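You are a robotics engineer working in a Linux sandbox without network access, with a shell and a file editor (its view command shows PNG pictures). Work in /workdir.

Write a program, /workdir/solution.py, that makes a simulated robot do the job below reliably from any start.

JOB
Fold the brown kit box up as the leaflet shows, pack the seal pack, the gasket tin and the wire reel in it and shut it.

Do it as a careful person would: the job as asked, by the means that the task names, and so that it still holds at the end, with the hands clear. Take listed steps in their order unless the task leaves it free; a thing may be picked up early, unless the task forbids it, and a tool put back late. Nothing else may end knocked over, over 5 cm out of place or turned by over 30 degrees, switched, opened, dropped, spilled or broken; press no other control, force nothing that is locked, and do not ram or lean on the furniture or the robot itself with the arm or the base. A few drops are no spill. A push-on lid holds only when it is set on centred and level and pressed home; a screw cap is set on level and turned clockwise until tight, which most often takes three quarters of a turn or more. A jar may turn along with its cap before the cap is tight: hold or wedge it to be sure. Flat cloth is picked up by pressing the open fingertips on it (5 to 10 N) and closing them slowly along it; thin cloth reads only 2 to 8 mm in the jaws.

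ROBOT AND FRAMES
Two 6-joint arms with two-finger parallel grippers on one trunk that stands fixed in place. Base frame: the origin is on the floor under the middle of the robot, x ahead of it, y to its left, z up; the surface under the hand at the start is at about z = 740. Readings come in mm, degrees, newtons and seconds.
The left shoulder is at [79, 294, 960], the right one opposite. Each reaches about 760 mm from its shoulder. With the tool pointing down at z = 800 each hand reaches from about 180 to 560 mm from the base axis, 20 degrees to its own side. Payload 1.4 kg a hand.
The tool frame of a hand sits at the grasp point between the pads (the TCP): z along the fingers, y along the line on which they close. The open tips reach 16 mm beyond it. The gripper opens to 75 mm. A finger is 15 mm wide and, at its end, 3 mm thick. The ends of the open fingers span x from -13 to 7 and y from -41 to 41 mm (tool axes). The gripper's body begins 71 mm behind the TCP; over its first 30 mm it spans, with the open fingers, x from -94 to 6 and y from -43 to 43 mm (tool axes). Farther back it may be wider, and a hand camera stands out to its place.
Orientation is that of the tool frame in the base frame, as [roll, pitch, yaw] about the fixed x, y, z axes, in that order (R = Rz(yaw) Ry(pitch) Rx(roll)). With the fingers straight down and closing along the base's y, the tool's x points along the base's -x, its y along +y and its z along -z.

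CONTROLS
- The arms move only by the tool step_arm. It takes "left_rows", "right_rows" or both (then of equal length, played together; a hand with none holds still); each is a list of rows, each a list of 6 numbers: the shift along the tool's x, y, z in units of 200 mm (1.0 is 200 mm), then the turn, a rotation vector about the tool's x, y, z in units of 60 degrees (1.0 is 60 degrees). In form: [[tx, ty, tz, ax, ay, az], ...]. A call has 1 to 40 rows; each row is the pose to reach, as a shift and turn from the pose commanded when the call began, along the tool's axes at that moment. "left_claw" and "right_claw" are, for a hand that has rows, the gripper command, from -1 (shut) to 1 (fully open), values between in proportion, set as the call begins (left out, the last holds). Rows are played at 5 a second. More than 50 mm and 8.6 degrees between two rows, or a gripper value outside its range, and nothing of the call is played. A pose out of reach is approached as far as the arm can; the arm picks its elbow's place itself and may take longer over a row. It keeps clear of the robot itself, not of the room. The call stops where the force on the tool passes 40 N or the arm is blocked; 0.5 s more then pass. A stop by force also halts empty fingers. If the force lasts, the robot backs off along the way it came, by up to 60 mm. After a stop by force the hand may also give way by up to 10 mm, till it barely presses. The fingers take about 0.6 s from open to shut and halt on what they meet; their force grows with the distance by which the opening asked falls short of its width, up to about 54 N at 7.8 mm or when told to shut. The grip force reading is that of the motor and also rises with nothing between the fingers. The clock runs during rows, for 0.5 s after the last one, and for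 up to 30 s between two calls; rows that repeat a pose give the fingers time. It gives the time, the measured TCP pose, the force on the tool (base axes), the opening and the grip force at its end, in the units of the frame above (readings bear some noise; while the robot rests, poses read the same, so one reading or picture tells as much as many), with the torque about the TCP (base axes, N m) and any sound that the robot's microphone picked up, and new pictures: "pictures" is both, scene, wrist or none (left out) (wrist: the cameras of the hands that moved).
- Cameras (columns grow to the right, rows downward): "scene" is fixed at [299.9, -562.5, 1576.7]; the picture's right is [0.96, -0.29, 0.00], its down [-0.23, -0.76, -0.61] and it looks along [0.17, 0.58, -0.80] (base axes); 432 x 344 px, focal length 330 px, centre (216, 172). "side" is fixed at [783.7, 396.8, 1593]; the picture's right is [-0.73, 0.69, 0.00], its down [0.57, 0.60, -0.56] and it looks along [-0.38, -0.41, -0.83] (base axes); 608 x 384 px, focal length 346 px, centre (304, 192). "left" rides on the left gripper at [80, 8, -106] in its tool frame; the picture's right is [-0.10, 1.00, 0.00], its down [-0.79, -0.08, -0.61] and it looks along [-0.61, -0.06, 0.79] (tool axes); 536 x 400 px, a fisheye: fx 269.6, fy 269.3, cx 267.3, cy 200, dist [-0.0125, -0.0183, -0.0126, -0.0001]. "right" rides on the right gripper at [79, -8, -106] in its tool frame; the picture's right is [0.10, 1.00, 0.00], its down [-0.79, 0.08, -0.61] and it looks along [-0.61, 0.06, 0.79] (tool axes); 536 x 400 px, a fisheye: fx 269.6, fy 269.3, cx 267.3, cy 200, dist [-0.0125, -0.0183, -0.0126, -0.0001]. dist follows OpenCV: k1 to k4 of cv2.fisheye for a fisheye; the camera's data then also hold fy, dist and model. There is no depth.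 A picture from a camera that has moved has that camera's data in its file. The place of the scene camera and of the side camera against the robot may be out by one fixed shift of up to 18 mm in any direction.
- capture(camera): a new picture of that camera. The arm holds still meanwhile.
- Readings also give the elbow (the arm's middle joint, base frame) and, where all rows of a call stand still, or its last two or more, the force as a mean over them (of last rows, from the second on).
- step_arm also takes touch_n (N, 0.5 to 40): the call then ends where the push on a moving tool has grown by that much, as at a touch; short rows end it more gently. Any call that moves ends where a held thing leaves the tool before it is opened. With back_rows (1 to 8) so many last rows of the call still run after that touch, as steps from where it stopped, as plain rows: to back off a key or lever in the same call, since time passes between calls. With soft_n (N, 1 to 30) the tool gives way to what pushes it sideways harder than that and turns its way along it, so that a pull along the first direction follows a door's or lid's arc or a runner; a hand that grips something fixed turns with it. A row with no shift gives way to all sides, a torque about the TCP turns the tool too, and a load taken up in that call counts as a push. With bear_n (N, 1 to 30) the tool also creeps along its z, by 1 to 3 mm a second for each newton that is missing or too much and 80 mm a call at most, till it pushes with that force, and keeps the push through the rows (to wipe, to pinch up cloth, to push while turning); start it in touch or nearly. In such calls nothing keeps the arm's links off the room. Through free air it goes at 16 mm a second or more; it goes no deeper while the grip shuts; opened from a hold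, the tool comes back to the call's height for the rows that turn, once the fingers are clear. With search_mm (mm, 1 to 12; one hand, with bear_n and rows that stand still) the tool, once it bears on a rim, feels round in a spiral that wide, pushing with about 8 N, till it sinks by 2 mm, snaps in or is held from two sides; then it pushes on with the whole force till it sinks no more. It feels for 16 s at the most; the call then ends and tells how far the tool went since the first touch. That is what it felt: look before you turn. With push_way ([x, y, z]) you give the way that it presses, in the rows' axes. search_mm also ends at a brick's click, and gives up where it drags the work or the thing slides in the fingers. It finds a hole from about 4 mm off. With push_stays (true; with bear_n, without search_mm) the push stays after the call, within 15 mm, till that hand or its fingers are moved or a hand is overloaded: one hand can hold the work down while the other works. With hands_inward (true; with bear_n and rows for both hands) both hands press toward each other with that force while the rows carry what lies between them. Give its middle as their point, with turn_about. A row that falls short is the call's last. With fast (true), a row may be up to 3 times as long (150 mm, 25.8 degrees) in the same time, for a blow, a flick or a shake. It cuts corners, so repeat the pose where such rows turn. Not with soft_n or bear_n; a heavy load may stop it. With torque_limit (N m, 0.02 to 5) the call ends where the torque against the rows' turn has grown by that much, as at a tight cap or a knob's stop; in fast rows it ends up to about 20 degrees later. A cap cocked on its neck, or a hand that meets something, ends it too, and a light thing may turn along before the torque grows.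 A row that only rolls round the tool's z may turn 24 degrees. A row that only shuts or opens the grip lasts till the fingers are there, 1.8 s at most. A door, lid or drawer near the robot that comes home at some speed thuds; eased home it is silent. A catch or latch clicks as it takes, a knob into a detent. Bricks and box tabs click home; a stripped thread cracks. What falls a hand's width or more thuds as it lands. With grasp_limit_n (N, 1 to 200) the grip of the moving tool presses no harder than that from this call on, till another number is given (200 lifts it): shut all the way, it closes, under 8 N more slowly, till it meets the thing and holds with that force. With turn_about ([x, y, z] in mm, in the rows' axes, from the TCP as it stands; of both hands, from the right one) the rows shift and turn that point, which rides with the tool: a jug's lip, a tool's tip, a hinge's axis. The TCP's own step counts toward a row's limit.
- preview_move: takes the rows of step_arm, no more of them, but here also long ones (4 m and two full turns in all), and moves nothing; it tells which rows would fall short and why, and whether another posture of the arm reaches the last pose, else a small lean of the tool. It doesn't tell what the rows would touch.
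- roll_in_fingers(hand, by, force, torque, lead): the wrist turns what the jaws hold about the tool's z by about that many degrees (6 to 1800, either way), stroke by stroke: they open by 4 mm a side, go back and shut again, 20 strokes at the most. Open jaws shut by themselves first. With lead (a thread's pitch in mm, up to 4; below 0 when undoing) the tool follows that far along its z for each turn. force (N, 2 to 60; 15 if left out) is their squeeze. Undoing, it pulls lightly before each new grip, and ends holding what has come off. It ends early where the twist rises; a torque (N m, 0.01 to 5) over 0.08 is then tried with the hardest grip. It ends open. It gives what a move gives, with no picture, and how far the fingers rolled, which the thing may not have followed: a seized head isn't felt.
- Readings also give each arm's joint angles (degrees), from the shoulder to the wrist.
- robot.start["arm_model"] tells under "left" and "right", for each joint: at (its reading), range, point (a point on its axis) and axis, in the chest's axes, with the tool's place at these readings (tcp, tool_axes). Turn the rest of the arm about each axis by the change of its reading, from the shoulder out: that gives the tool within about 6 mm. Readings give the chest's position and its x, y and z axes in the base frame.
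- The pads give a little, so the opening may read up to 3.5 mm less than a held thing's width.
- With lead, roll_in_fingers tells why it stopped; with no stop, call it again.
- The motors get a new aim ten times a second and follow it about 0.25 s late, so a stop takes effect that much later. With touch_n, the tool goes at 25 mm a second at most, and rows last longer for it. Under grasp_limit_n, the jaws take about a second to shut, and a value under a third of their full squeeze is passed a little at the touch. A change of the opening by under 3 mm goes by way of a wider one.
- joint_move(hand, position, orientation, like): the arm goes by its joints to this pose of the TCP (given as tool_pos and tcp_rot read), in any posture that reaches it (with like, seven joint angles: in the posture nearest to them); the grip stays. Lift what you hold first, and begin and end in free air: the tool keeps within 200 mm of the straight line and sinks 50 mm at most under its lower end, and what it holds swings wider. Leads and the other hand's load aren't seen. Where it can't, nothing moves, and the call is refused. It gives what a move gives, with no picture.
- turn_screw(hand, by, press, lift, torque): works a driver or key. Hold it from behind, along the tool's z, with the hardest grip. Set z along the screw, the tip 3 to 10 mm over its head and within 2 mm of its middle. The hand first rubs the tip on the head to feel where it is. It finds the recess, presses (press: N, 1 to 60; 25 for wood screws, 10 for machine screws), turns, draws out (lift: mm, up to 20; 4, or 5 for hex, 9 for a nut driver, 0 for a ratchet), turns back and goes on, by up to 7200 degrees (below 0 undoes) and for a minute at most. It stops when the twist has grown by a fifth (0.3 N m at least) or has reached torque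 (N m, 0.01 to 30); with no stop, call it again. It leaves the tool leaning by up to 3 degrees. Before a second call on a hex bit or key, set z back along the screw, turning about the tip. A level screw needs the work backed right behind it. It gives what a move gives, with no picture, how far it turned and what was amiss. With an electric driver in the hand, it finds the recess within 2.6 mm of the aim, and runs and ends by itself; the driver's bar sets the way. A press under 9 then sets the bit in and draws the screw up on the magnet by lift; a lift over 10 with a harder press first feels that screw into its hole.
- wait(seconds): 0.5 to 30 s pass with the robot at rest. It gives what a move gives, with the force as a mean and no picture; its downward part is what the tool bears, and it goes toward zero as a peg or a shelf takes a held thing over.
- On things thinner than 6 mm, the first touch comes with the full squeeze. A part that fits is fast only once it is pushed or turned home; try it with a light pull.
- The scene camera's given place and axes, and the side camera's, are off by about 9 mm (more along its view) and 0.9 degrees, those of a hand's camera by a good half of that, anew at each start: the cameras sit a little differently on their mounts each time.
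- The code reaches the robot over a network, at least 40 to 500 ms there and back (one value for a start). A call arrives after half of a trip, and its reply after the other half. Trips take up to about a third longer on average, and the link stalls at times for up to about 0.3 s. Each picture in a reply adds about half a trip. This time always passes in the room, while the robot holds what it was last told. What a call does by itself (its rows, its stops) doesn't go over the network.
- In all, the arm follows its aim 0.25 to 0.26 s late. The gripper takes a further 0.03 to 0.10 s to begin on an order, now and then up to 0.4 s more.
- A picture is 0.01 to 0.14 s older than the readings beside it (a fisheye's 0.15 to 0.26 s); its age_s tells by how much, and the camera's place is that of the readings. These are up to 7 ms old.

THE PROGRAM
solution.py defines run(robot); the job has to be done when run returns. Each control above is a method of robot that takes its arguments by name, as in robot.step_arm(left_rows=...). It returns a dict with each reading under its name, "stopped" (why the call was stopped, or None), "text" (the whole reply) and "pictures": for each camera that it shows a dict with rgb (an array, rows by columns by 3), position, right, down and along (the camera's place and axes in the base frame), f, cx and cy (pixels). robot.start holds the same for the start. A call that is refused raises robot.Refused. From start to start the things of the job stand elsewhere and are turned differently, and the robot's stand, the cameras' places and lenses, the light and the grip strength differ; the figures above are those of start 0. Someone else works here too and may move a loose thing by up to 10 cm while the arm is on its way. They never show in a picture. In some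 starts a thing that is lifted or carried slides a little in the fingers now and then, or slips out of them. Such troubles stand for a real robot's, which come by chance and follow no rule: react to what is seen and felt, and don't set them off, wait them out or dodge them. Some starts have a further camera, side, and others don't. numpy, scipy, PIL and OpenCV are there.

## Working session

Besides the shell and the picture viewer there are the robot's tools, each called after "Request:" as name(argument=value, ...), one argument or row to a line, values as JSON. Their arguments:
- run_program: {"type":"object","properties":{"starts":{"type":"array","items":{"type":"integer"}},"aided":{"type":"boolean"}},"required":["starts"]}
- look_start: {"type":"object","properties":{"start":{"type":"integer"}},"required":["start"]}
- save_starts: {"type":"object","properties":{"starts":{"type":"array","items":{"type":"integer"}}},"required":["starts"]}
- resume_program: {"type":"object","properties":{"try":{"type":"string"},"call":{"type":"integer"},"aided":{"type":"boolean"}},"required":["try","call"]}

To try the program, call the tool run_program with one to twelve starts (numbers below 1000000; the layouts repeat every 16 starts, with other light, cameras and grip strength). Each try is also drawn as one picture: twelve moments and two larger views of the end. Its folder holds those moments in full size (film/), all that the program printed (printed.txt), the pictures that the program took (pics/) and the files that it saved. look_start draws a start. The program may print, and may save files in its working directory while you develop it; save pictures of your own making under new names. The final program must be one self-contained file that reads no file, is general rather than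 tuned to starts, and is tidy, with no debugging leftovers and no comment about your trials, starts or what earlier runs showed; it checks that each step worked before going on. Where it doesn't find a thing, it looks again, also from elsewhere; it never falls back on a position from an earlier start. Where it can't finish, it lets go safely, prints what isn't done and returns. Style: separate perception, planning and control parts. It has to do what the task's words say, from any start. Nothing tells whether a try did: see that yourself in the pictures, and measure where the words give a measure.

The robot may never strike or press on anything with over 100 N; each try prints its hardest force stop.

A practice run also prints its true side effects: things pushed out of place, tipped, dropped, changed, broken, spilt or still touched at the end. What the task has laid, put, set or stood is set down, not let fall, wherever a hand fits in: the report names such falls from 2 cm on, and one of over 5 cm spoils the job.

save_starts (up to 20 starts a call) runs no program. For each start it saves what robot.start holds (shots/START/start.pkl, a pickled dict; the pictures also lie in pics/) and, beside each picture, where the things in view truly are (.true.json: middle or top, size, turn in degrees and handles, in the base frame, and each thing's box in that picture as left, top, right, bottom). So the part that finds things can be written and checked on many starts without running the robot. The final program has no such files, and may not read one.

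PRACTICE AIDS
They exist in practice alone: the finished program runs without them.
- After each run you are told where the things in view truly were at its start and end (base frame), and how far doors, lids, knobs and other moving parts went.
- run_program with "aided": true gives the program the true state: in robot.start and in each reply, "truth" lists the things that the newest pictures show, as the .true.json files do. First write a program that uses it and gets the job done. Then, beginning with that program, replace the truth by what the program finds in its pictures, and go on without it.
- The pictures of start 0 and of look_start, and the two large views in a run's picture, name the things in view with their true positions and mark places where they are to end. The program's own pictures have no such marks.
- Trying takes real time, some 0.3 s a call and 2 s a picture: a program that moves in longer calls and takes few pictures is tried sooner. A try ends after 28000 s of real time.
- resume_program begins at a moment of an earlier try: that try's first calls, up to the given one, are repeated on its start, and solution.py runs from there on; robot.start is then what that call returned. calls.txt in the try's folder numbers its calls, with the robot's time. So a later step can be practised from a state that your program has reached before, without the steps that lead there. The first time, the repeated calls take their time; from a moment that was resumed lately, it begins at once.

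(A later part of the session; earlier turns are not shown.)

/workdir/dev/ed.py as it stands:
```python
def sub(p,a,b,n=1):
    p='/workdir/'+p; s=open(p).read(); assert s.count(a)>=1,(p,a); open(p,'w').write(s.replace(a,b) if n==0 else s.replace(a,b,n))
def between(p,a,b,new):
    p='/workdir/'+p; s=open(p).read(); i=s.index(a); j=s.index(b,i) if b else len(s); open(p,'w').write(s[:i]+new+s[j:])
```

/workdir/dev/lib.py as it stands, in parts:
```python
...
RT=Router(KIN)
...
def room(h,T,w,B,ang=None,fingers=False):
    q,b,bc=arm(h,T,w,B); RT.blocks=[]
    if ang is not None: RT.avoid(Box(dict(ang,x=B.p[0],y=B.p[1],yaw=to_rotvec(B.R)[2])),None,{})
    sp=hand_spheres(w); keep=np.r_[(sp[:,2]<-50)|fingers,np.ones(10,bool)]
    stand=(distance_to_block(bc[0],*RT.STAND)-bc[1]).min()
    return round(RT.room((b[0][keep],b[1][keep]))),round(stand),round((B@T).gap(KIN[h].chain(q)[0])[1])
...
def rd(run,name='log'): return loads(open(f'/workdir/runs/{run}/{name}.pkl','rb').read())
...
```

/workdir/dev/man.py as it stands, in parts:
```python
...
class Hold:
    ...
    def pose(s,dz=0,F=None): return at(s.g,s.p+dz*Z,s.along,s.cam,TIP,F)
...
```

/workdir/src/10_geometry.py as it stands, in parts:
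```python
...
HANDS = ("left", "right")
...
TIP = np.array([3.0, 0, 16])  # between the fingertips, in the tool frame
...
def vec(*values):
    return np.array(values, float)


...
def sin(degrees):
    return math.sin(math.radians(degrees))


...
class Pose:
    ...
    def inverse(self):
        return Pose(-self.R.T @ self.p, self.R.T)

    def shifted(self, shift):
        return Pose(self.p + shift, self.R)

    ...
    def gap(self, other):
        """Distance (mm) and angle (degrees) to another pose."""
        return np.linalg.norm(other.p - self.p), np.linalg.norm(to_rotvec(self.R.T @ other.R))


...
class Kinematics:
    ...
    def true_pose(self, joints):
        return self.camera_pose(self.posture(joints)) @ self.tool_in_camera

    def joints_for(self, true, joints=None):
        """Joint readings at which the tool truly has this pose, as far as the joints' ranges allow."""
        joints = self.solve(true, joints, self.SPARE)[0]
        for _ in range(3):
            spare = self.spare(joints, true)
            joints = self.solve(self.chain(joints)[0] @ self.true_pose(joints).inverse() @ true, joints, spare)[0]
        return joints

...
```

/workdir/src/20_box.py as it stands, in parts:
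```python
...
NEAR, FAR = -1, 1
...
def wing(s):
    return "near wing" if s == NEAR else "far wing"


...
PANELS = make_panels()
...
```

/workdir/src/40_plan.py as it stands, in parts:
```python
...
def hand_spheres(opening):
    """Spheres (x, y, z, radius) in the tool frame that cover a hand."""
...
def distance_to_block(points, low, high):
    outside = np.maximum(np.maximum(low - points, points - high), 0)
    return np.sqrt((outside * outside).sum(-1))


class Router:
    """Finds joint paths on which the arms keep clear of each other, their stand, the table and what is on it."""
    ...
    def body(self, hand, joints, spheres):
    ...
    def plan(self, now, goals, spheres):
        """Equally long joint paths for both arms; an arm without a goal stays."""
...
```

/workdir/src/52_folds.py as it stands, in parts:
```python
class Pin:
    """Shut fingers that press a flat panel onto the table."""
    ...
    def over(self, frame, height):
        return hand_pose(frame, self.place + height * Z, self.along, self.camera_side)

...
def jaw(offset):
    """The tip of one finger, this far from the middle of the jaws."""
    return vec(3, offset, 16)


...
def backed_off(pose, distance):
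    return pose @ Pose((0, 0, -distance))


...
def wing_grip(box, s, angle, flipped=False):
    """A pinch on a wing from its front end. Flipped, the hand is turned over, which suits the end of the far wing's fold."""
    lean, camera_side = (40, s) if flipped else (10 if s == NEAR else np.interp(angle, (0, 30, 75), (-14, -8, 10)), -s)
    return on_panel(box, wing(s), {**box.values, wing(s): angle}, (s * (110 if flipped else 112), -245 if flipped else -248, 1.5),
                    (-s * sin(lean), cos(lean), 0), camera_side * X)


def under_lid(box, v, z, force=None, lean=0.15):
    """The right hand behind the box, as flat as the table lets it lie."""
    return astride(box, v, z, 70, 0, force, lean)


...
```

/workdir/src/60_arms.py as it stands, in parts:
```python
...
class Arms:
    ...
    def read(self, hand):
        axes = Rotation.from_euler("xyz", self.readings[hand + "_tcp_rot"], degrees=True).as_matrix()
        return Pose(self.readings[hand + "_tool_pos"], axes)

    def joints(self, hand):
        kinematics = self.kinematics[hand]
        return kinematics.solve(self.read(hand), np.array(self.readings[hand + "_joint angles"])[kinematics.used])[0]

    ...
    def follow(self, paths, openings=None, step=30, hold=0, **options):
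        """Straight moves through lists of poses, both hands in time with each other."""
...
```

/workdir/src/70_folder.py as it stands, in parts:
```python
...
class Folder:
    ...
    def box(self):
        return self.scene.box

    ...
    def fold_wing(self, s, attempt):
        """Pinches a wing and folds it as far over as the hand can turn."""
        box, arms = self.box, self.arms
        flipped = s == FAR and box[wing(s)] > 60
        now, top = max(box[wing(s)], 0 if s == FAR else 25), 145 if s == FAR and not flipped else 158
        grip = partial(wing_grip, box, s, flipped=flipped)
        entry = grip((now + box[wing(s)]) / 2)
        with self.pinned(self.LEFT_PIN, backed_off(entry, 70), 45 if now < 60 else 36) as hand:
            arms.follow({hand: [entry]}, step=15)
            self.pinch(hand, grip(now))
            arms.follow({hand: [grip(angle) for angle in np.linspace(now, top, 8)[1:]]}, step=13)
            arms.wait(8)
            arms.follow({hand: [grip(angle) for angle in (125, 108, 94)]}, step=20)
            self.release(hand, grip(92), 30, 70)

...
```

```bash
cd /workdir; cp -r src old/src_072; for d in runs/072_*; do echo "--- $d $(head -1 $d/dev.txt)"; grep -E "MISHAP|GAP|FAILED|forced|heard" $d/dev.txt | cut -c1-60,130-260; python3 - $d <<'E'
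import sys,re
out=[]
for l in open(sys.argv[1]+'/dev.txt'):
    if l.startswith('== '): out.append([l.split()[1],0,0])
    elif l.startswith('['): out[-1][1]+=1
    elif l.startswith('  T'): out[-1][2]+=1
print('   ',' '.join(f'{a}:{b}'+(f'(T{c})' if c else '') for a,b,c in out))
E
done
```

```text
--- runs/072_start20 variant 3
  # 279 ['heard: click, click']
  MISHAP ('stopped in row 8 (right hand): the held thing lef', 'travel:1497', 'travel:2333', 'move:2032']
  MISHAP ('stopped in row 5 (left hand): the force on the tohe commanded pose is now the measured one',) ['play:1546', 'follow:1474', 'shut:1949', 'attempt:2096']
    0:3 1:1 2:1 3:2 4:2 5:4 6:2 7:1(T24) 8:1 9:3 10:1 11:5 12:2 end:0
--- runs/072_start24 variant 3
  # 307 ['heard: click, click']
  MISHAP ('stopped in row 5 (right hand): the held thing lef', 'follow:1474', 'move:2030', 'handle:2121']
  MISHAP ("stopped in row 14 (right hand): the force on the the row's line, as far along as the tool got",) ['play:1546', 'follow:1474', 'let_go:2067', 'move:2038']
    0:3 1:2 2:2 3:2 4:2 5:4 6:2 7:1(T27) 8:1 9:3 10:1 11:5 12:1 end:0
--- runs/072_start30 variant 1
  MISHAP ('forced',) ['unpin:2388', 'crease_sides:1792', 'at
  # 345 ['heard: click, click']
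  MISHAP ('the pinch missed',) ['pinch:1726', 'pinch:2373', 
    0:3 1:2 2:2 3:6 4:2 5:4 6:2 7:1(T17) 8:1 9:4 10:1 11:4 12:1 end:0
--- runs/072_start31 variant 2
  # 242 ['heard: click, click']
    0:3 1:0 2:1 3:2 4:2 5:5 6:2 7:1(T10) 8:1 9:3 10:1 11:4 12:1 end:0
--- runs/072_start33 variant 3
  # 291 ['heard: click, click']
    0:3 1:2 2:1 3:2 4:2 5:4 6:2 7:1(T29) 8:1 9:3 10:1 11:4 12:1 end:0
--- runs/072_start37 variant 2
  # 426 ['heard: click, click']
    0:3 1:2 2:2 3:2 4:2 5:4 6:2 7:3(T65) 8:1 9:3 10:1 11:4 12:1 end:0
--- runs/072_start38 variant 2
  # 275 ['heard: click, click']
    0:3 1:1 2:2 3:2 4:2 5:4 6:2 7:1(T18) 8:1 9:3 10:1 11:4 12:1 end:0
--- runs/072_start42 variant 0
  # 277 ['heard: click, click']
forced drag True
  MISHAP ('the pinch missed',) ['pinch:1726', 'pinch:2373', 
    0:3 1:1 2:2 3:3 4:2 5:4 6:2 7:1(T11) 8:2 9:4 10:1 11:4 12:1 end:0
--- runs/072_start43 variant 2
  # 379 ['heard: click, click']
    0:3 1:2 2:1 3:2 4:2 5:5 6:2 7:2(T60) 8:1 9:3 10:1 11:4 12:1 end:0
--- runs/072_start44 variant 3
  # 256 ['heard: click, click']
    0:3 1:0 2:1 3:3 4:2 5:4 6:2 7:1(T15) 8:1 9:3 10:1 11:4 12:1 end:0
--- runs/072_start45 variant 1
  MISHAP ('forced',) ['unpin:2388', 'crease_sides:1792', 'at
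  # 265 ['heard: click, click']
    0:3 1:0 2:1 3:4 4:2 5:4 6:2 7:1(T11) 8:1 9:3 10:1 11:4 12:1 end:0
--- runs/072_start50 variant 2
  # 282 ['heard: click, click']
    0:3 1:0 2:3 3:3 4:2 5:4 6:2 7:1(T11) 8:1 9:3 10:1 11:4 12:1 end:0
```

View /workdir/runs/072_start20/film.png

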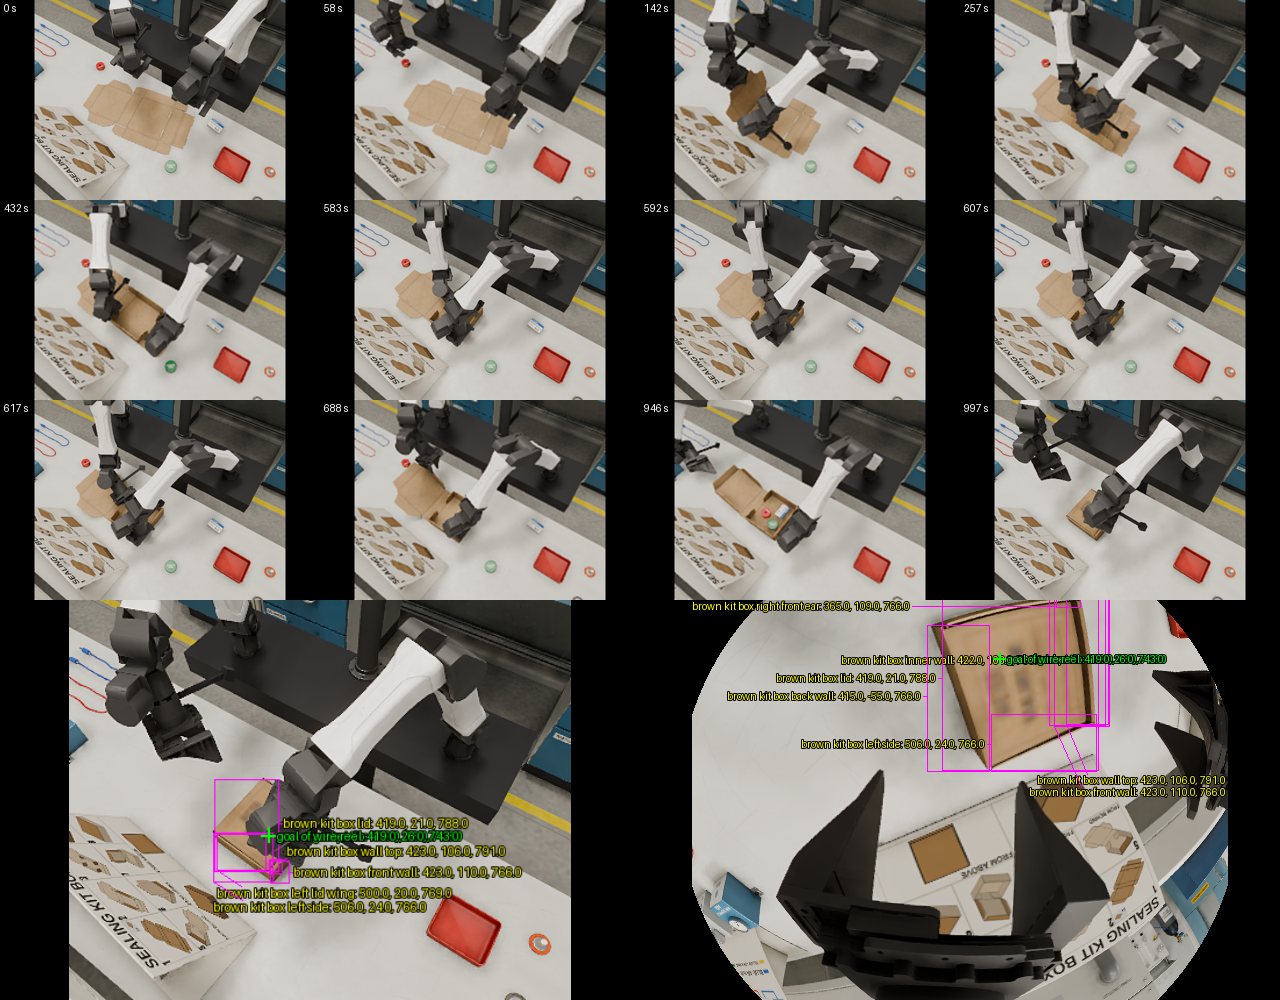

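```bash
cd /workdir; for s in 37 43 33 24 20; do echo "--- $s"; sed -n '/== 7/,/== 8/p' runs/072_start$s/dev.txt | python3 -c "
import sys,re
o=[]
for l in sys.stdin:
    m=re.search(r'\] (\w+) FW(\d+) WT(\d+) IW(\d+).*L \[\s*([-\d.]+)\s+([-\d.]+)\s+([-\d.]+)\] w(\d+) F\[\s*([-\d.]+)\s+([-\d.]+)\s+([-\d.]+)\]',l)
    if m: o.append(f'{m[1][0]}:{m[2]}/{m[3]}/{m[4]},z{m[7][:-1]},w{m[8]},F{m[11][:-1]}')
    elif 'heard' in l: o.append('CLICK')
    elif l.startswith('['): o.append('\n'+l[:150])
print(' '.join(o))"; sed -n '/== 6/,/== 7/p' runs/072_start$s/dev.txt | tail -2 | head -1; done
```

```text
--- 37
l:91/53/71,z32,w52,F4 s:89/61/108,z6,w21,F1 s:90/63/117,z6,w8,F-2 s:90/63/117,z6,w9,F-4 p:90/62/117,z7,w9,F-1 p:90/62/117,z6,w9,F0 p:90/63/117,z5,w9,F6 p:90/65/115,z4,w9,F8 p:90/66/114,z11,w9,F-2 p:90/57/118,z16,w12,F-1 p:90/60/114,z17,w13,F-2 s:90/62/118,z17,w8,F-1 p:90/62/118,z15,w8,F9 p:90/63/117,z14,w8,F16 s:90/65/114,z13,w9,F22 p:90/66/114,z17,w9,F-0 p:90/60/112,z19,w14,F0 p:90/60/112,z19,w14,F-2 s:90/62/118,z19,w9,F0 p:90/62/118,z16,w9,F10 p:90/62/117,z16,w9,F16 s:90/63/117,z14,w9,F24 p:90/62/117,z19,w9,F0 p:90/57/117,z22,w12,F0 p:90/60/110,z22,w14,F0 s:90/62/118,z22,w8,F0 p:90/62/118,z20,w8,F11 p:90/62/118,z19,w8,F17 s:90/62/117,z18,w8,F26 p:90/62/118,z22,w8,F-0 l:57/37/70,z19,w70,F-1 l:53/37/70,z77,w70,F-0 
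[338] t710 n4 q0.75 at 459,23,-4.5 err -1.5,-5.7,-1.5 FW=52/53 WT=3/37 IW=104/70 nS=80/81 nFE=74/86 fS=81/81 fFE=97/86
 l:76/35/67,z61,w75,F-0 l:88/37/91,z22,w46,F2 s:89/38/110,z12,w34,F2 s:91/57/122,z12,w8,F-1 s:90/60/120,z13,w9,F-2 p:90/60/119,z13,w9,F-1 p:90/61/119,z12,w9,F2 p:90/62/118,z11,w9,F7 p:90/67/113,z10,w9,F11 p:90/68/112,z13,w9,F-1 p:90/56/117,z18,w13,F0 p:90/60/110,z17,w15,F1 s:90/63/117,z16,w8,F-1 p:90/63/117,z15,w8,F9 p:90/64/116,z14,w8,F16 s:90/65/115,z12,w9,F25 p:90/65/115,z17,w8,F0 p:90/60/112,z17,w14,F1 p:90/60/112,z17,w14,F-0 s:90/62/118,z17,w9,F1 p:90/62/118,z15,w9,F10 p:90/62/117,z14,w9,F15 s:90/63/116,z13,w9,F24 p:90/63/117,z17,w9,F-0 p:90/57/117,z19,w13,F0 p:90/60/114,z20,w12,F1 s:90/63/116,z20,w9,F0 p:90/64/116,z18,w9,F10 p:90/66/113,z17,w9,F15 s:90/71/109,z15,w9,F24 p:90/71/109,z19,w9,F1 l:57/40/70,z19,w70,F1 l:53/40/70,z75,w70,F-0 
[414] t821 n4 q0.75 at 458,26,-5.3 err -1.6,-4.8,-1.3 FW=52/53 WT=4/40 IW=105/70 nS=80/81 nFE=74/85 fS=81/81 fFE=102/86
 CLICK 
[433] t871 n2 q0.85 at 458,27,-5.6 err -0.9,-5.2,-1.6 FW=89/90 WT=59/80 IW=86/99 nS=87/89 nFE=84/90 fS=90/89 fFE=80/90

[264] t602 n2 q0.77 at 457,21,-3.5 err -1.7,-6.4,-1.5 FW=52/52 WT=32/34 IW=11/10
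--- 43
l:91/45/78,z37,w52,F6 f:88/54/75,z32,w52,F4 f:88/54/84,z24,w52,F3 s:90/58/113,z10,w18,F-0 s:90/60/119,z10,w8,F-2 s:90/60/119,z10,w9,F-2 p:90/60/119,z11,w9,F-0 p:90/60/119,z10,w9,F2 p:90/61/119,z10,w9,F7 p:90/64/116,z9,w9,F10 p:90/63/116,z11,w9,F-1 p:90/56/116,z15,w15,F0 p:90/56/116,z15,w15,F-1 s:90/59/120,z15,w9,F-0 p:90/60/120,z14,w9,F8 p:90/60/119,z13,w9,F14 s:90/61/118,z12,w9,F24 p:90/62/118,z15,w9,F-0 p:90/58/115,z17,w14,F-1 p:90/58/115,z16,w14,F-1 s:90/60/119,z16,w9,F0 p:90/62/118,z15,w9,F8 p:90/70/110,z13,w9,F14 s:90/74/106,z11,w9,F23 p:90/74/106,z15,w9,F0 p:90/72/106,z16,w14,F1 p:90/72/106,z16,w14,F-1 s:90/72/108,z16,w9,F1 p:90/72/108,z15,w9,F9 p:90/73/107,z14,w9,F13 s:90/76/104,z13,w9,F23 p:90/76/104,z17,w9,F-0 l:90/74/105,z18,w70,F-0 l:90/74/105,z77,w70,F-1 
[331] t694 n4 q0.80 at 412,20,-2.2 err 0.2,-6.2,-1.2 FW=90/90 WT=116/74 IW=24/105 nS=87/88 nFE=84/90 fS=89/88 fFE=80/90
 l:90/72/106,z66,w75,F1 l:85/47/84,z18,w46,F1 s:90/61/118,z7,w9,F0 s:90/61/118,z7,w9,F-1 s:90/61/118,z7,w9,F-5 p:90/61/118,z9,w9,F-0 p:90/62/118,z7,w9,F0 p:90/62/117,z6,w9,F6 p:90/63/117,z5,w9,F9 p:90/63/117,z11,w9,F-2 p:90/62/112,z11,w14,F-1 p:90/64/109,z11,w14,F-2 s:90/67/113,z12,w9,F-0 p:90/67/113,z10,w9,F7 p:90/67/113,z9,w9,F14 s:90/69/111,z9,w9,F21 p:90/69/111,z13,w9,F-0 p:90/66/108,z14,w14,F-1 p:90/66/107,z14,w14,F-0 s:90/68/112,z14,w9,F0 p:90/70/110,z12,w9,F7 p:90/80/101,z11,w9,F12 CLICK s:90/80/101,z10,w9,F23 p:90/80/101,z15,w9,F-0 l:90/78/100,z15,w70,F-1 l:90/78/100,z77,w70,F0 
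[390] t779 n2 q0.85 at 411,23,-3.2 err 0.8,-5.9,-1.2 FW=88/90 WT=58/78 IW=86/100 nS=87/89 nFE=84/90 fS=89/89 fFE=84/90

[253] t579 n2 q0.80 at 413,16,-1.3 err 0.1,-6.5,-1.3 FW=52/52 WT=31/33 IW=15/13
--- 33
l:91/57/69,z29,w52,F4 s:89/62/106,z6,w23,F2 s:90/65/115,z7,w9,F-2 s:90/65/115,z7,w9,F-2 p:90/64/116,z7,w9,F-1 p:90/64/116,z6,w9,F1 p:90/64/116,z5,w9,F6 p:90/64/115,z4,w9,F10 p:90/64/116,z10,w9,F-1 p:90/58/118,z14,w14,F-1 p:90/62/113,z16,w15,F-1 s:90/64/116,z17,w9,F-1 p:90/64/115,z15,w9,F9 p:90/71/109,z13,w9,F12 s:90/74/106,z10,w9,F22 p:90/75/105,z16,w9,F-0 p:90/73/105,z15,w14,F-0 p:90/73/105,z15,w14,F0 s:90/73/107,z15,w9,F-0 p:90/73/107,z13,w9,F9 p:90/75/105,z11,w9,F13 s:90/79/101,z9,w9,F22 CLICK p:90/80/101,z16,w9,F-0 p:90/78/100,z17,w14,F0 p:90/78/101,z17,w14,F-0 s:90/78/102,z18,w9,F1 p:90/78/102,z18,w9,F1 l:90/77/102,z18,w70,F-0 l:90/77/102,z76,w70,F-1 
[308] t744 n2 q0.80 at 462,17,0.7 err -6.4,-8.8,-1.3 FW=90/90 WT=55/77 IW=102/102 nS=88/89 nFE=84/90 fS=89/89 fFE=83/90

[243] t636 n2 q0.78 at 459,16,1.6 err -7.1,-10.5,-1.4 FW=51/52 WT=32/34 IW=15/11
--- 24
l:91/34/76,z47,w52,F10 f:88/48/67,z43,w52,F3 f:89/48/80,z31,w52,F4 s:89/54/109,z11,w24,F2 s:90/60/119,z11,w8,F0 s:90/60/119,z11,w9,F-2 p:90/60/119,z11,w9,F-1 p:90/61/119,z10,w9,F2 p:90/61/118,z9,w9,F6 p:90/65/115,z8,w9,F9 p:90/65/114,z11,w9,F0 p:90/58/114,z11,w15,F1 p:90/58/114,z12,w14,F0 s:90/61/118,z12,w9,F0 p:90/62/117,z10,w9,F6 p:90/70/110,z7,w9,F10 s:90/74/106,z5,w9,F19 p:90/74/106,z12,w9,F-0 p:90/73/106,z15,w14,F-1 p:90/72/106,z15,w14,F0 s:90/72/108,z16,w9,F0 p:90/72/108,z14,w9,F8 p:90/77/103,z13,w9,F13 CLICK s:90/80/101,z11,w9,F22 p:90/80/101,z16,w9,F1 l:90/78/101,z18,w70,F0 l:90/78/101,z77,w70,F-1 
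[318] t729 n2 q0.86 at 416,18,-1.7 err -8.5,-15.6,-1.7 FW=88/90 WT=58/78 IW=86/101 nS=87/89 nFE=84/90 fS=90/89 fFE=84/90

[257] t630 n2 q0.81 at 416,17,-0.9 err -8.7,-15.9,-1.9 FW=54/54 WT=27/35 IW=10/2
--- 20
l:91/45/79,z39,w52,F7 f:87/54/74,z34,w52,F3 f:88/54/82,z27,w52,F3 s:89/55/111,z10,w20,F2 s:90/60/120,z10,w8,F-0 s:90/60/120,z10,w9,F-3 p:90/60/119,z12,w9,F0 p:90/60/119,z10,w9,F2 p:90/61/119,z10,w9,F6 p:90/64/116,z9,w9,F10 p:90/64/116,z13,w9,F-2 p:90/59/114,z13,w14,F-0 p:90/59/114,z13,w14,F-0 s:90/61/118,z13,w9,F0 p:90/62/117,z12,w9,F7 p:90/76/105,z10,w9,F13 s:90/79/102,z9,w9,F20 CLICK p:90/80/101,z14,w9,F-0 p:90/78/101,z15,w14,F0 p:90/78/101,z15,w14,F-1 s:90/78/102,z15,w9,F0 p:90/78/102,z15,w9,F0 l:90/76/102,z15,w70,F0 l:90/76/102,z76,w70,F-1 
[296] t626 n2 q0.84 at 412,27,-5.6 err -7.4,-17.7,-3.6 FW=89/90 WT=57/76 IW=86/102 nS=88/89 nFE=84/90 fS=89/89 fFE=84/90

[241] t545 n2 q0.74 at 413,24,-4.9 err -8.5,-18.0,-2.9 FW=53/52 WT=32/33 IW=12/13
```

```bash
cd /workdir; sed -n '/== 11/,$p' runs/072_start20/dev.txt | cut -c1-200; sed -n '/== 11/,/== 12/p' runs/072_start24/dev.txt | cut -c1-200;  sed -n '/== 3/,/== 4/p;/== 8/,/== 10/p' runs/072_start30/dev.txt | cut -c1-200; sed -n '/== 8/,/== 10/p' runs/072_start42/dev.txt | cut -c1-200; sed -n '/== 3/,/== 4/p' runs/072_start45/dev.txt | cut -c1-200
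```

```text
== 11 pack the items call 367 real 1287
[380] n1 seal pack [383.  40.] true [389.  57. 753.]
[393] n1 gasket tin [456.  37.] true [461.  60. 752.]
  # 399 ['stopped in row 8 (right hand): the held thing left the tool; the commanded pose is now the measured one']
  MISHAP ('stopped in row 8 (right hand): the held thing left the tool; the commanded pose is now the measured one',) ['play:1546', 'travel:1497', 'travel:2333', 'move:2032']
  anchor right [2.5 0.8] [1.9 0.4] False
  anchor left [0.9 0.3] [0.7 0.3] False
[409] n2 wire reel [ 260. -447.] true [ 294. -436.  749.]
[422] n1 wire reel [425. -22.] true [433.  -2. 752.]
[425] t911 n2 q0.75 at 415,14,-5.4 err -9.5,-17.7,-3.4 WT=80/76 BW=6/6 LID=22/nan
== 12 shut the lid call 425 real 1436
  # 427 ['stopped in row 5 (left hand): the force on the tool passed its limit at 40 N (the readings are from after the ']
  MISHAP ('stopped in row 5 (left hand): the force on the tool passed its limit at 40 N (the readings are from after the stop); the commanded pose is now the measured one',) ['play:1546', 'follow:1474
  anchor right [1.4 0.5] [1.6 0.5] False
  anchor left [6.1 1.3] [3.4 0.4] False
[440] t937 n4 q0.73 at 415,4,-5.3 err -7.8,-17.8,-3.3 WT=80/76 BW=5/6 LID=22/20 FL=53/53
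  # 441 ['the right forearm leant on something, up to 4 N']
[468] t997 n2 q0.65 at 412,8,-5.8 err -6.7,-19.9,-2.8 WT=80/76 IW=99/103 BW=86/88 LID=91/95 FL=80/85 nBE=85/90 fBE=86/89
== end 13 call 468 clock 997 real 1581
== 11 pack the items call 389 real 1370
[402] n1 seal pack [381.  41.] true [390.  54. 753.]
[415] n1 gasket tin [453.  39.] true [461.  54. 752.]
  # 420 ['stopped in row 5 (right hand): the held thing left the tool; the commanded pose is now the measured one']
  MISHAP ('stopped in row 5 (right hand): the held thing left the tool; the commanded pose is now the measured one',) ['play:1546', 'follow:1474', 'move:2030', 'handle:2121']
  # 421 ['stopped in row 14 (right hand): the force on the tool changed by as much as was asked; the commanded pose now ']
  MISHAP ("stopped in row 14 (right hand): the force on the tool changed by as much as was asked; the commanded pose now lies on the row's line, as far along as the tool got",) ['play:1546', 'follow:1
  anchor right [2.4 0.8] [2.4 0.8] False
  anchor left [0.9 0.2] [1.  0.3] False
[428] n1 wire reel [ 418. -498.] true [ 439. -485.  749.]
[441] n1 wire reel [424. -23.] true [435. -10. 752.]
[444] t1037 n2 q0.80 at 413,15,-3.3 err -10.0,-13.3,-1.3 BW=4/6 LID=24/nan
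== 12 shut the lid call 444 real 1524
== 3 crease the sides call 77 real 230
[91] t186 n2 q0.86 at 432,5,0.3 err 4.5,2.5,0.3 BW=1/-0 LID=10/11 FL=1/1
  pinch right w2.6 F10
  MISHAP ('forced',) ['unpin:2388', 'crease_sides:1792', 'attempt:2096', 'improve:2106']
[115] t247 n4 q0.78 at 460,47,15.3 err 4.3,3.3,0.3 LID=39/37 FL=13/1 nS=2/0 fS=19/19
[128] t276 n4 q0.83 at 431,16,4.1 err 3.2,1.0,0.1 FL=6/1
[142] t301 n4 q0.83 at 430,16,3.6 err 3.2,0.7,-0.4 
[156] t327 n4 q0.84 at 430,16,3.4 err 2.9,0.9,0.4 
  pinch right w2.8 F10
[181] t394 n2 q0.85 at 432,25,2.7 err 4.3,2.9,-0.3 LID=6/10 FL=20/19 nS=22/22 fS=20/19
== 4 raise the sides call 181 real 589
== 8 raise the back wall call 356 real 1216
  pinch right w2.9 F11
[370] t860 n2 q0.73 at 417,32,1.1 err 2.7,1.9,0.1 BW=28/27 LID=21/23 FL=-0/-1
== 9 fold the wings call 370 real 1266
  MISHAP ('the pinch missed',) ['pinch:1726', 'pinch:2373', 'fold_wing:1926', 'attempt:2096']
  pinch right w0.2 F39
[385] t892 n4 q0.73 at 419,33,2.1 err 2.9,0.6,0.1 BW=27/25 LID=21/23 nW=-3/0
  pinch right w3.2 F50
[400] t934 n2 q0.69 at 418,33,1.2 err 3.2,1.6,0.2 BW=22/nan LID=22/22 nW=86/86
  pinch right w2.1 F49
[415] t975 n2 q0.72 at 416,30,0.2 err 2.2,2.3,0.2 BW=15/nan LID=20/22 fW=77/80
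  pinch right w2.2 F50
[430] t1014 n2 q0.73 at 416,31,-0.1 err 3.0,2.5,-0.1 BW=13/nan LID=21/nan fW=91/93
== 10 fold the flap call 430 real 1493
== 8 raise the back wall call 288 real 1020
  pinch right w2.9 F6
[302] t694 n2 q0.80 at 456,34,-1.2 err -3.1,1.4,-0.2 BW=26/25 LID=22/22 FL=-2/-1
[311] t711 n2 q0.80 at 466,-3,-1.0 err -2.8,1.1,-0.0 
forced drag True
== 9 fold the wings call 311 real 1094
  MISHAP ('the pinch missed',) ['pinch:1726', 'pinch:2373', 'fold_wing:1926', 'attempt:2096']
  pinch right w0.0 F42
[326] t741 n4 q0.81 at 466,-3,-0.5 err -2.5,0.3,-0.5 BW=24/23 LID=19/19 nW=-2/0
  pinch right w2.1 F59
[341] t782 n2 q0.84 at 467,-4,-2.3 err -2.2,1.0,-0.3 BW=23/nan LID=14/14 nW=91/92
  pinch right w1.9 F59
[356] t822 n2 q0.82 at 465,-6,-3.1 err -1.7,2.0,-0.1 BW=9/nan LID=16/nan fW=78/78
  pinch right w2.0 F59
[371] t859 n2 q0.82 at 464,-6,-3.6 err -1.5,0.9,0.4 BW=10/nan LID=16/nan fW=93/93
== 10 fold the flap call 371 real 1304
== 3 crease the sides call 40 real 144
[54] t115 n2 q0.89 at 415,15,-2.4 err -18.7,4.3,0.6 BW=1/-0 LID=11/12 FL=1/1
  pinch right w2.8 F8
  MISHAP ('forced',) ['unpin:2388', 'crease_sides:1792', 'attempt:2096', 'improve:2106']
[78] t179 n4 q0.80 at 447,69,13.8 err -19.2,3.8,0.8 LID=40/43 FL=4/1 nS=1/0 fS=21/20
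[89] t207 n2 q0.87 at 427,20,2.4 err -19.1,2.8,0.4 
  pinch right w3.0 F7
[114] t275 n2 q0.88 at 433,36,2.0 err -19.2,4.2,0.0 LID=7/9 FL=19/19 nS=22/22 fS=21/20
== 4 raise the sides call 114 real 411
```

```bash
cd /workdir; cat > /tmp/a2.py <<'E'
exec(open('/workdir/dev/lib.py').read())
for run in ('072_start30','072_start42','072_start44','072_start31','070_start32','070_start18'):
    job=rd(run,'state_9')[0]; A=job.arms; box=job.scene.box; K=A.kinematics['right']; W=box.panels['near wing'].inverse()
    print(run,[round(box[n]) for n in ('x','y','yaw','back wall','lid','near wing')])
    g=partial(wing_grip,box,NEAR); e=g((25+box['near wing'])/2); q=None
    for name,P in (('back',backed_off(e,70)),('20',backed_off(e,20)),('entry',e),('pinch',g(25))):
        q=K.joints_for(P,q); T=K.true_pose(q); b=A.router.body('right',q,hand_spheres(45))
        print('  ',name,q.round(),vec(*T.gap(P)).round(),'tips',W(T(jaw(-22.5))).round(),W(T(jaw(22.5))).round(),'stand',round((distance_to_block(b[0],*Router.STAND)-b[1]).min()),'room',round(A.router.room(b)))
E
python3 /tmp/a2.py; sed -n 370,378p runs/072_start30/calls.txt | cut -c1-300
```

```text
072_start30 [417, 32, 1, 28, 21, -2]
   back [  22.  -35.  149.   39.   79. -116.] [ 7. 28.] tips [-110. -316.   30.] [-136. -317.   -7.] stand 43 room 42
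   20 [  26.  -21.  149.   30.   77. -116.] [ 5. 24.] tips [-102. -266.   28.] [-127. -269.   -9.] stand 18 room 10
   entry [  28.  -15.  149.   26.   77. -116.] [ 5. 22.] tips [ -99. -246.   28.] [-123. -250.  -10.] stand 5 room 5
   pinch [  23.  -15.  149.   25.   69. -116.] [ 2. 10.] tips [ -96. -248.   34.] [-122. -248.   -3.] stand 12 room 2
072_start42 [466, -3, -1, 23, 19, -3]
   back [   3.  -24.  149.   28.   70. -116.] [ 9. 41.] tips [-107. -318.   28.] [-139. -315.   -3.] stand 39 room 38
   20 [   9.  -13.  149.   19.   68. -116.] [ 7. 35.] tips [ -99. -267.   26.] [-130. -268.   -6.] stand 28 room 10
   entry [  12.   -8.  149.   15.   68. -116.] [ 7. 33.] tips [ -96. -247.   26.] [-126. -248.   -7.] stand 28 room 8
   pinch [   8.   -8.  149.   14.   61. -116.] [ 4. 20.] tips [ -93. -249.   32.] [-124. -247.   -0.] stand 33 room 2
072_start44 [422, 35, 0, 28, 21, -4]
   back [  21.  -35.  149.   35.   76. -116.] [ 6. 26.] tips [-110. -317.   31.] [-136. -317.   -6.] stand 43 room 43
   20 [  25.  -21.  149.   26.   74. -116.] [ 5. 22.] tips [-102. -266.   29.] [-127. -269.   -8.] stand 17 room 9
   entry [  27.  -16.  149.   21.   73. -116.] [ 5. 21.] tips [ -99. -246.   28.] [-123. -250.   -9.] stand 4 room 4
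   pinch [  22.  -16.  149.   20.   65. -116.] [2. 8.] tips [ -96. -248.   35.] [-121. -248.   -2.] stand 11 room 1
072_start31 [413, 19, -2, 26, 22, -2]
   back [  19.  -37.  149.   44.   75. -116.] [ 7. 26.] tips [-110. -315.   30.] [-136. -319.   -7.] stand 33 room 33
   20 [  23.  -23.  149.   34.   73. -116.] [ 6. 23.] tips [-102. -264.   28.] [-127. -271.   -9.] stand 19 room 9
   entry [  24.  -17.  149.   30.   72. -116.] [ 6. 23.] tips [ -99. -244.   28.] [-123. -252.  -10.] stand 8 room 5
   pinch [  20.  -17.  149.   29.   64. -116.] [ 3. 10.] tips [ -96. -246.   34.] [-122. -250.   -3.] stand 14 room 1
070_start32 [471, 39, -5, 26, 22, -2]
   back [  16.  -27.  149.   26.   69. -116.] [ 4. 20.] tips [-112. -318.   31.] [-134. -316.   -8.] stand 38 room 38
   20 [  21.  -14.  149.   15.   68. -116.] [ 3. 15.] tips [-104. -267.   30.] [-125. -268.  -10.] stand 17 room 10
   entry [  22.   -8.  149.   10.   68. -116.] [ 3. 14.] tips [-101. -247.   29.] [-121. -248.  -11.] stand 16 room 9
   pinch [  19.   -6.  145.   14.   62. -116.] [1. 2.] tips [ -98. -248.   35.] [-120. -248.   -5.] stand 26 room 2
070_start18 [418, 16, -4, 30, 24, -1]
   back [  26.  -41.  148.   41.   79. -116.] [ 4. 17.] tips [-113. -316.   32.] [-133. -317.   -9.] stand 42 room 42
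   20 [  30.  -25.  147.   33.   77. -116.] [ 4. 15.] tips [-105. -265.   30.] [-124. -270.  -11.] stand 24 room 9
   entry [  31.  -19.  147.   29.   77. -116.] [ 4. 15.] tips [-102. -245.   29.] [-121. -251.  -11.] stand 16 room 6
   pinch [  27.  -20.  149.   26.   69. -116.] [1. 2.] tips [ -98. -247.   35.] [-119. -249.   -5.] stand 18 room 2
370 860.4 s capture
371 866.1 s step_arm
372 868.9 s step_arm
373 870.7 s step_arm
374 871.7 s step_arm
375 873.9 s step_arm
376 875.4 s step_arm
377 877.4 s step_arm
378 880.0 s step_arm
```

```bash
cd /workdir; cat > /tmp/ed4.py <<'E'
exec(open('/workdir/dev/ed.py').read())
F='src/70_folder.py'
sub('src/52_folds.py','def under_lid(','''def wing_entry(box, s, angle, flipped):
    """The jaws round a wing where it rests, already turned for a pinch at another angle."""
    grip, resting = wing_grip(box, s, angle, flipped), wing_grip(box, s, box[wing(s)], flipped)
    return grip.shifted(resting(TIP) - grip(TIP) - s * 10 * sin(angle - box[wing(s)]) * box.pose.R[:, 0])


def under_lid(''')
sub(F,'entry = grip((now + box[wing(s)]) / 2)','entry = wing_entry(box, s, now, flipped)')
sub(F,'''            arms.follow({hand: [entry]}, step=15)
''','''            arms.follow({hand: [entry]}, step=15)
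            arms.follow({hand: [entry]}, {hand: 16}, hold=1)
''')
sub(F,'0 if s == FAR else 25','0 if s == FAR else 30')
E
python3 /tmp/ed4.py; cat > /tmp/a2.py <<'E'
exec(open('/workdir/dev/lib.py').read())
for run in ('072_start30','072_start42','072_start44','072_start31','070_start32','070_start18','072_start50'):
    job=rd(run,'state_9')[0]; A=job.arms; box=job.scene.box; K=A.kinematics['right']; W=box.panels['near wing'].inverse()
    print(run,[round(box[n]) for n in ('x','y','yaw','back wall','lid','near wing')])
    g=partial(wing_grip,box,NEAR); e=wing_entry(box,NEAR,30,False); q=None
    for name,P,w in (('back',backed_off(e,70),45),('20',backed_off(e,20),45),('entry',e,45),('narrow',e,16),('pinch',g(30),16)):
        q=K.joints_for(P,q); T=K.true_pose(q); b=A.router.body('right',q,hand_spheres(w))
        print('  ',name,q.round(),vec(*T.gap(P)).round(),'tips',W(T(jaw(-w/2))).round(),W(T(jaw(w/2))).round(),'stand',round((distance_to_block(b[0],*Router.STAND)-b[1]).min()),'room',round(A.router.room(b)))
# the travel on which the forearm leant
for run,st in (('072_start20','at_440'),('072_start20','at_425'),('072_start44','state_12')):
    job=rd(run,st)[0]; A=job.arms; box=job.scene.box; RT=A.router
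    bs=Pin("left", 0, 87, (0.08, -0.55, -1), force=14, floor=0)
    goals={"left": bs.over(box.pose, 25).shifted(box.pose.R @ (12 * Y)),"right": under_lid(box, -350, 55, lean=0.3)}
    now={h:A.joints(h) for h in HANDS}; plan=RT.plan(now,{h:A.kinematics[h].joints_for(p) for h,p in goals.items()},{h:hand_spheres(0) for h in HANDS})
    print(run,st,job.scene.table.foot)
    for q in plan['right'][::2]+plan['right'][-1:]:
        c,r=RT.body('right',q,hand_spheres(0)); c,r=c[-10:],r[-10:]
        print('  ',q.round(),A.kinematics['right'].true_pose(q).p.round(),'table %.0f stand %.0f'%((c[:,2]-r-740).min(),(distance_to_block(c,*RT.STAND)-r).min()),min((round((distance_to_block(f(c),lo,hi)-r).min()),n) for (f,lo,hi),n in zip(RT.blocks,list(PANELS)+list('abcd'))))
E
python3 /tmp/a2.py
```

```text
072_start30 [417, 32, 1, 28, 21, -2]
   back [  14.  -27.  143.   43.   70. -116.] [ 4. 16.] tips [-102. -317.   25.] [-132. -316.   -8.] stand 53 room 31
   20 [  18.  -19.  149.   29.   68. -116.] [ 2. 10.] tips [ -96. -268.   21.] [-124. -267.  -14.] stand 21 room 12
   entry [  20.  -13.  149.   24.   67. -116.] [2. 8.] tips [ -93. -248.   19.] [-121. -248.  -16.] stand 9 room 9
   narrow [  20.  -13.  149.   24.   67. -116.] [2. 8.] tips [-102. -248.    8.] [-112. -248.   -5.] stand 19 room -3
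   pinch [  22.  -15.  148.   25.   66. -116.] [1. 6.] tips [-103. -248.   24.] [-112. -248.   11.] stand 26 room 3
072_start42 [466, -3, -1, 23, 19, -3]
   back [  -3.  -20.  147.   28.   61. -116.] [ 6. 27.] tips [-100. -320.   23.] [-134. -313.   -6.] stand 49 room 29
   20 [   3.   -9.  149.   17.   60. -116.] [ 4. 21.] tips [ -93. -269.   19.] [-126. -265.  -12.] stand 35 room 11
   entry [   5.   -4.  149.   12.   59. -116.] [ 4. 18.] tips [ -90. -249.   17.] [-123. -246.  -14.] stand 36 room 10
   narrow [   5.   -4.  149.   12.   59. -116.] [ 4. 18.] tips [-101. -248.    7.] [-112. -247.   -4.] stand 36 room -4
   pinch [   7.   -7.  149.   13.   58. -116.] [ 3. 16.] tips [-102. -248.   24.] [-113. -247.   12.] stand 37 room 5
072_start44 [422, 35, 0, 28, 21, -4]
   back [  13.  -27.  143.   40.   66. -116.] [ 3. 13.] tips [-101. -318.   25.] [-132. -316.   -8.] stand 55 room 31
   20 [  17.  -18.  148.   25.   64. -116.] [2. 8.] tips [ -95. -268.   21.] [-124. -267.  -14.] stand 21 room 12
   entry [  19.  -13.  149.   20.   64. -116.] [1. 6.] tips [ -93. -248.   19.] [-120. -248.  -16.] stand 8 room 8
   narrow [  19.  -13.  149.   20.   64. -116.] [1. 6.] tips [-102. -248.    8.] [-111. -248.   -5.] stand 19 room -2
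   pinch [  21.  -14.  147.   22.   63. -116.] [1. 4.] tips [-102. -248.   25.] [-112. -248.   12.] stand 27 room 4
072_start31 [413, 19, -2, 26, 22, -2]
   back [   9.  -34.  148.   43.   65. -116.] [ 3. 14.] tips [-102. -317.   25.] [-132. -316.   -9.] stand 37 room 32
   20 [  14.  -20.  149.   33.   63. -116.] [2. 9.] tips [ -95. -267.   21.] [-124. -269.  -14.] stand 21 room 12
   entry [  16.  -14.  149.   29.   62. -116.] [2. 9.] tips [ -92. -246.   19.] [-121. -250.  -16.] stand 10 room 9
   narrow [  16.  -14.  149.   29.   62. -116.] [2. 9.] tips [-102. -247.    8.] [-112. -249.   -5.] stand 19 room -2
   pinch [  18.  -17.  149.   28.   61. -116.] [1. 5.] tips [-103. -248.   24.] [-112. -248.   11.] stand 26 room 4
070_start32 [471, 39, -5, 26, 22, -2]
   back [  11.  -18.  140.   34.   62. -116.] [2. 8.] tips [-103. -318.   26.] [-131. -316.  -10.] stand 59 room 33
   20 [  15.   -8.  144.   21.   60. -116.] [1. 3.] tips [ -97. -268.   22.] [-122. -267.  -15.] stand 32 room 13
   entry [  16.   -4.  144.   16.   60. -116.] [0. 1.] tips [ -95. -248.   20.] [-119. -248.  -18.] stand 29 room 13
   narrow [  16.   -4.  144.   16.   60. -116.] [0. 1.] tips [-102. -248.    8.] [-111. -248.   -5.] stand 35 room 0
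   pinch [  19.   -5.  142.   18.   61. -114.] [0. 0.] tips [-103. -248.   24.] [-112. -248.   11.] stand 43 room 2
070_start18 [418, 16, -4, 30, 24, -1]
   back [  18.  -32.  143.   45.   69. -116.] [1. 5.] tips [-104. -317.   26.] [-130. -317.  -11.] stand 49 room 35
   20 [  22.  -24.  149.   30.   67. -116.] [0. 1.] tips [ -98. -268.   22.] [-122. -268.  -16.] stand 25 room 14
   entry [  24.  -18.  149.   26.   68. -115.] [1. 2.] tips [ -95. -247.   21.] [-119. -249.  -18.] stand 14 room 12
   narrow [  24.  -18.  149.   26.   68. -115.] [1. 2.] tips [-103. -248.    8.] [-111. -248.   -5.] stand 24 room 0
   pinch [  27.  -20.  148.   25.   69. -111.] [0. 0.] tips [-103. -248.   24.] [-112. -248.   10.] stand 30 room 2
072_start50 [408, 19, -6, 30, 22, -1]
   back [  19.  -36.  144.   48.   69. -116.] [1. 3.] tips [-105. -317.   27.] [-130. -317.  -11.] stand 39 room 35
   20 [  24.  -26.  149.   34.   69. -114.] [1. 2.] tips [ -98. -267.   22.] [-122. -268.  -16.] stand 19 room 14
   entry [  27.  -20.  149.   29.   70. -111.] [1. 4.] tips [ -95. -247.   20.] [-119. -250.  -17.] stand 12 room 11
   narrow [  27.  -20.  149.   29.   70. -111.] [1. 4.] tips [-102. -248.    8.] [-111. -249.   -5.] stand 23 room 0
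   pinch [  31.  -23.  149.   27.   71. -107.] [1. 2.] tips [-103. -248.   24.] [-112. -248.   10.] stand 26 room 2
072_start20 at_440 (np.float64(592.0), np.float64(0.1600000000000003))
   [13. 31. 92. 47. 64. 30.] [ 407. -143.  884.] table 260 stand 231 (149, 'd')
   [10. 31. 90. 52. 61. 25.] [ 405. -162.  897.] table 266 stand 237 (144, 'd')
   [ 3. 33. 90. 56. 55. 14.] [ 400. -198.  895.] table 248 stand 235 (125, 'd')
   [-4. 35. 90. 60. 48.  3.] [ 395. -232.  896.] table 230 stand 231 (114, 'd')
   [-12.  36.  90.  64.  42.  -8.] [ 390. -265.  898.] table 211 stand 225 (111, 'd')
   [-19.  38.  90.  68.  36. -19.] [ 386. -296.  901.] table 193 stand 217 (117, 'd')
   [-26.  40.  91.  72.  30. -30.] [ 382. -327.  905.] table 176 stand 207 (143, 'd')
   [-33.  42.  91.  76.  24. -41.] [ 379. -360.  909.] table 160 stand 198 (181, 'd')
   [-33.  49.  92.  68.  24. -41.] [ 382. -362.  855.] table 106 stand 175 (159, 'd')
   [-33.  57.  92.  59.  24. -41.] [ 380. -359.  801.] table 52 stand 151 (140, 'd')
   [-33.  57.  92.  59.  24. -41.] [ 380. -359.  801.] table 52 stand 151 (140, 'd')
072_start20 at_425 (np.float64(592.0), np.float64(0.1600000000000003))
   [ 10.  -3. 111.  50.  84.  10.] [ 333. -241.  956.] table 367 stand 263 (250, 'flap')
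   [  5.   5. 109.  51.  76.   3.] [ 341. -250.  933.] table 336 stand 255 (221, 'flap')
   [ -1.  13. 107.  52.  68.  -3.] [ 349. -260.  911.] table 301 stand 244 (193, 'flap')
   [ -7.  21. 105.  52.  60.  -9.] [ 356. -272.  890.] table 262 stand 231 (172, 'flap')
   [-12.  28. 103.  53.  52. -16.] [ 363. -286.  870.] table 220 stand 216 (143, 'd')
   [-18.  36. 101.  53.  43. -22.] [ 369. -302.  850.] table 174 stand 198 (120, 'd')
   [-24.  44.  99.  54.  35. -29.] [ 373. -319.  830.] table 127 stand 177 (114, 'd')
   [-29.  51.  97.  55.  27. -35.] [ 377. -339.  811.] table 78 stand 157 (125, 'd')
   [-32.  55.  96.  55.  23. -38.] [ 378. -349.  801.] table 54 stand 148 (135, 'd')
072_start44 state_12 (np.float64(637.8000000000001), np.float64(-0.01999999999999985))
   [  9.  -0. 110.  52.  84.  12.] [ 344. -226.  955.] table 364 stand 267 (245, 'flap')
   [  5.   8. 106.  54.  76.   6.] [ 354. -233.  936.] table 337 stand 264 (220, 'flap')
   [ -0.  15. 103.  55.  68.   0.] [ 365. -241.  918.] table 307 stand 254 (195, 'flap')
   [ -5.  23. 100.  57.  61.  -6.] [ 375. -252.  899.] table 273 stand 243 (175, 'flap')
   [-10.  31.  97.  58.  53. -12.] [ 385. -264.  880.] table 233 stand 230 (163, 'flap')
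   [-15.  38.  93.  60.  45. -18.] [ 394. -279.  861.] table 191 stand 214 (164, 'flap')
   [-20.  46.  90.  61.  37. -24.] [ 403. -295.  841.] table 146 stand 195 (180, 'flap')
   [-25.  53.  87.  62.  29. -30.] [ 410. -314.  821.] table 99 stand 174 (181, 'd')
   [-30.  61.  84.  64.  21. -36.] [ 415. -336.  801.] table 52 stand 152 (186, 'd')
   [-30.  61.  84.  64.  21. -36.] [ 415. -336.  801.] table 52 stand 152 (186, 'd')
```

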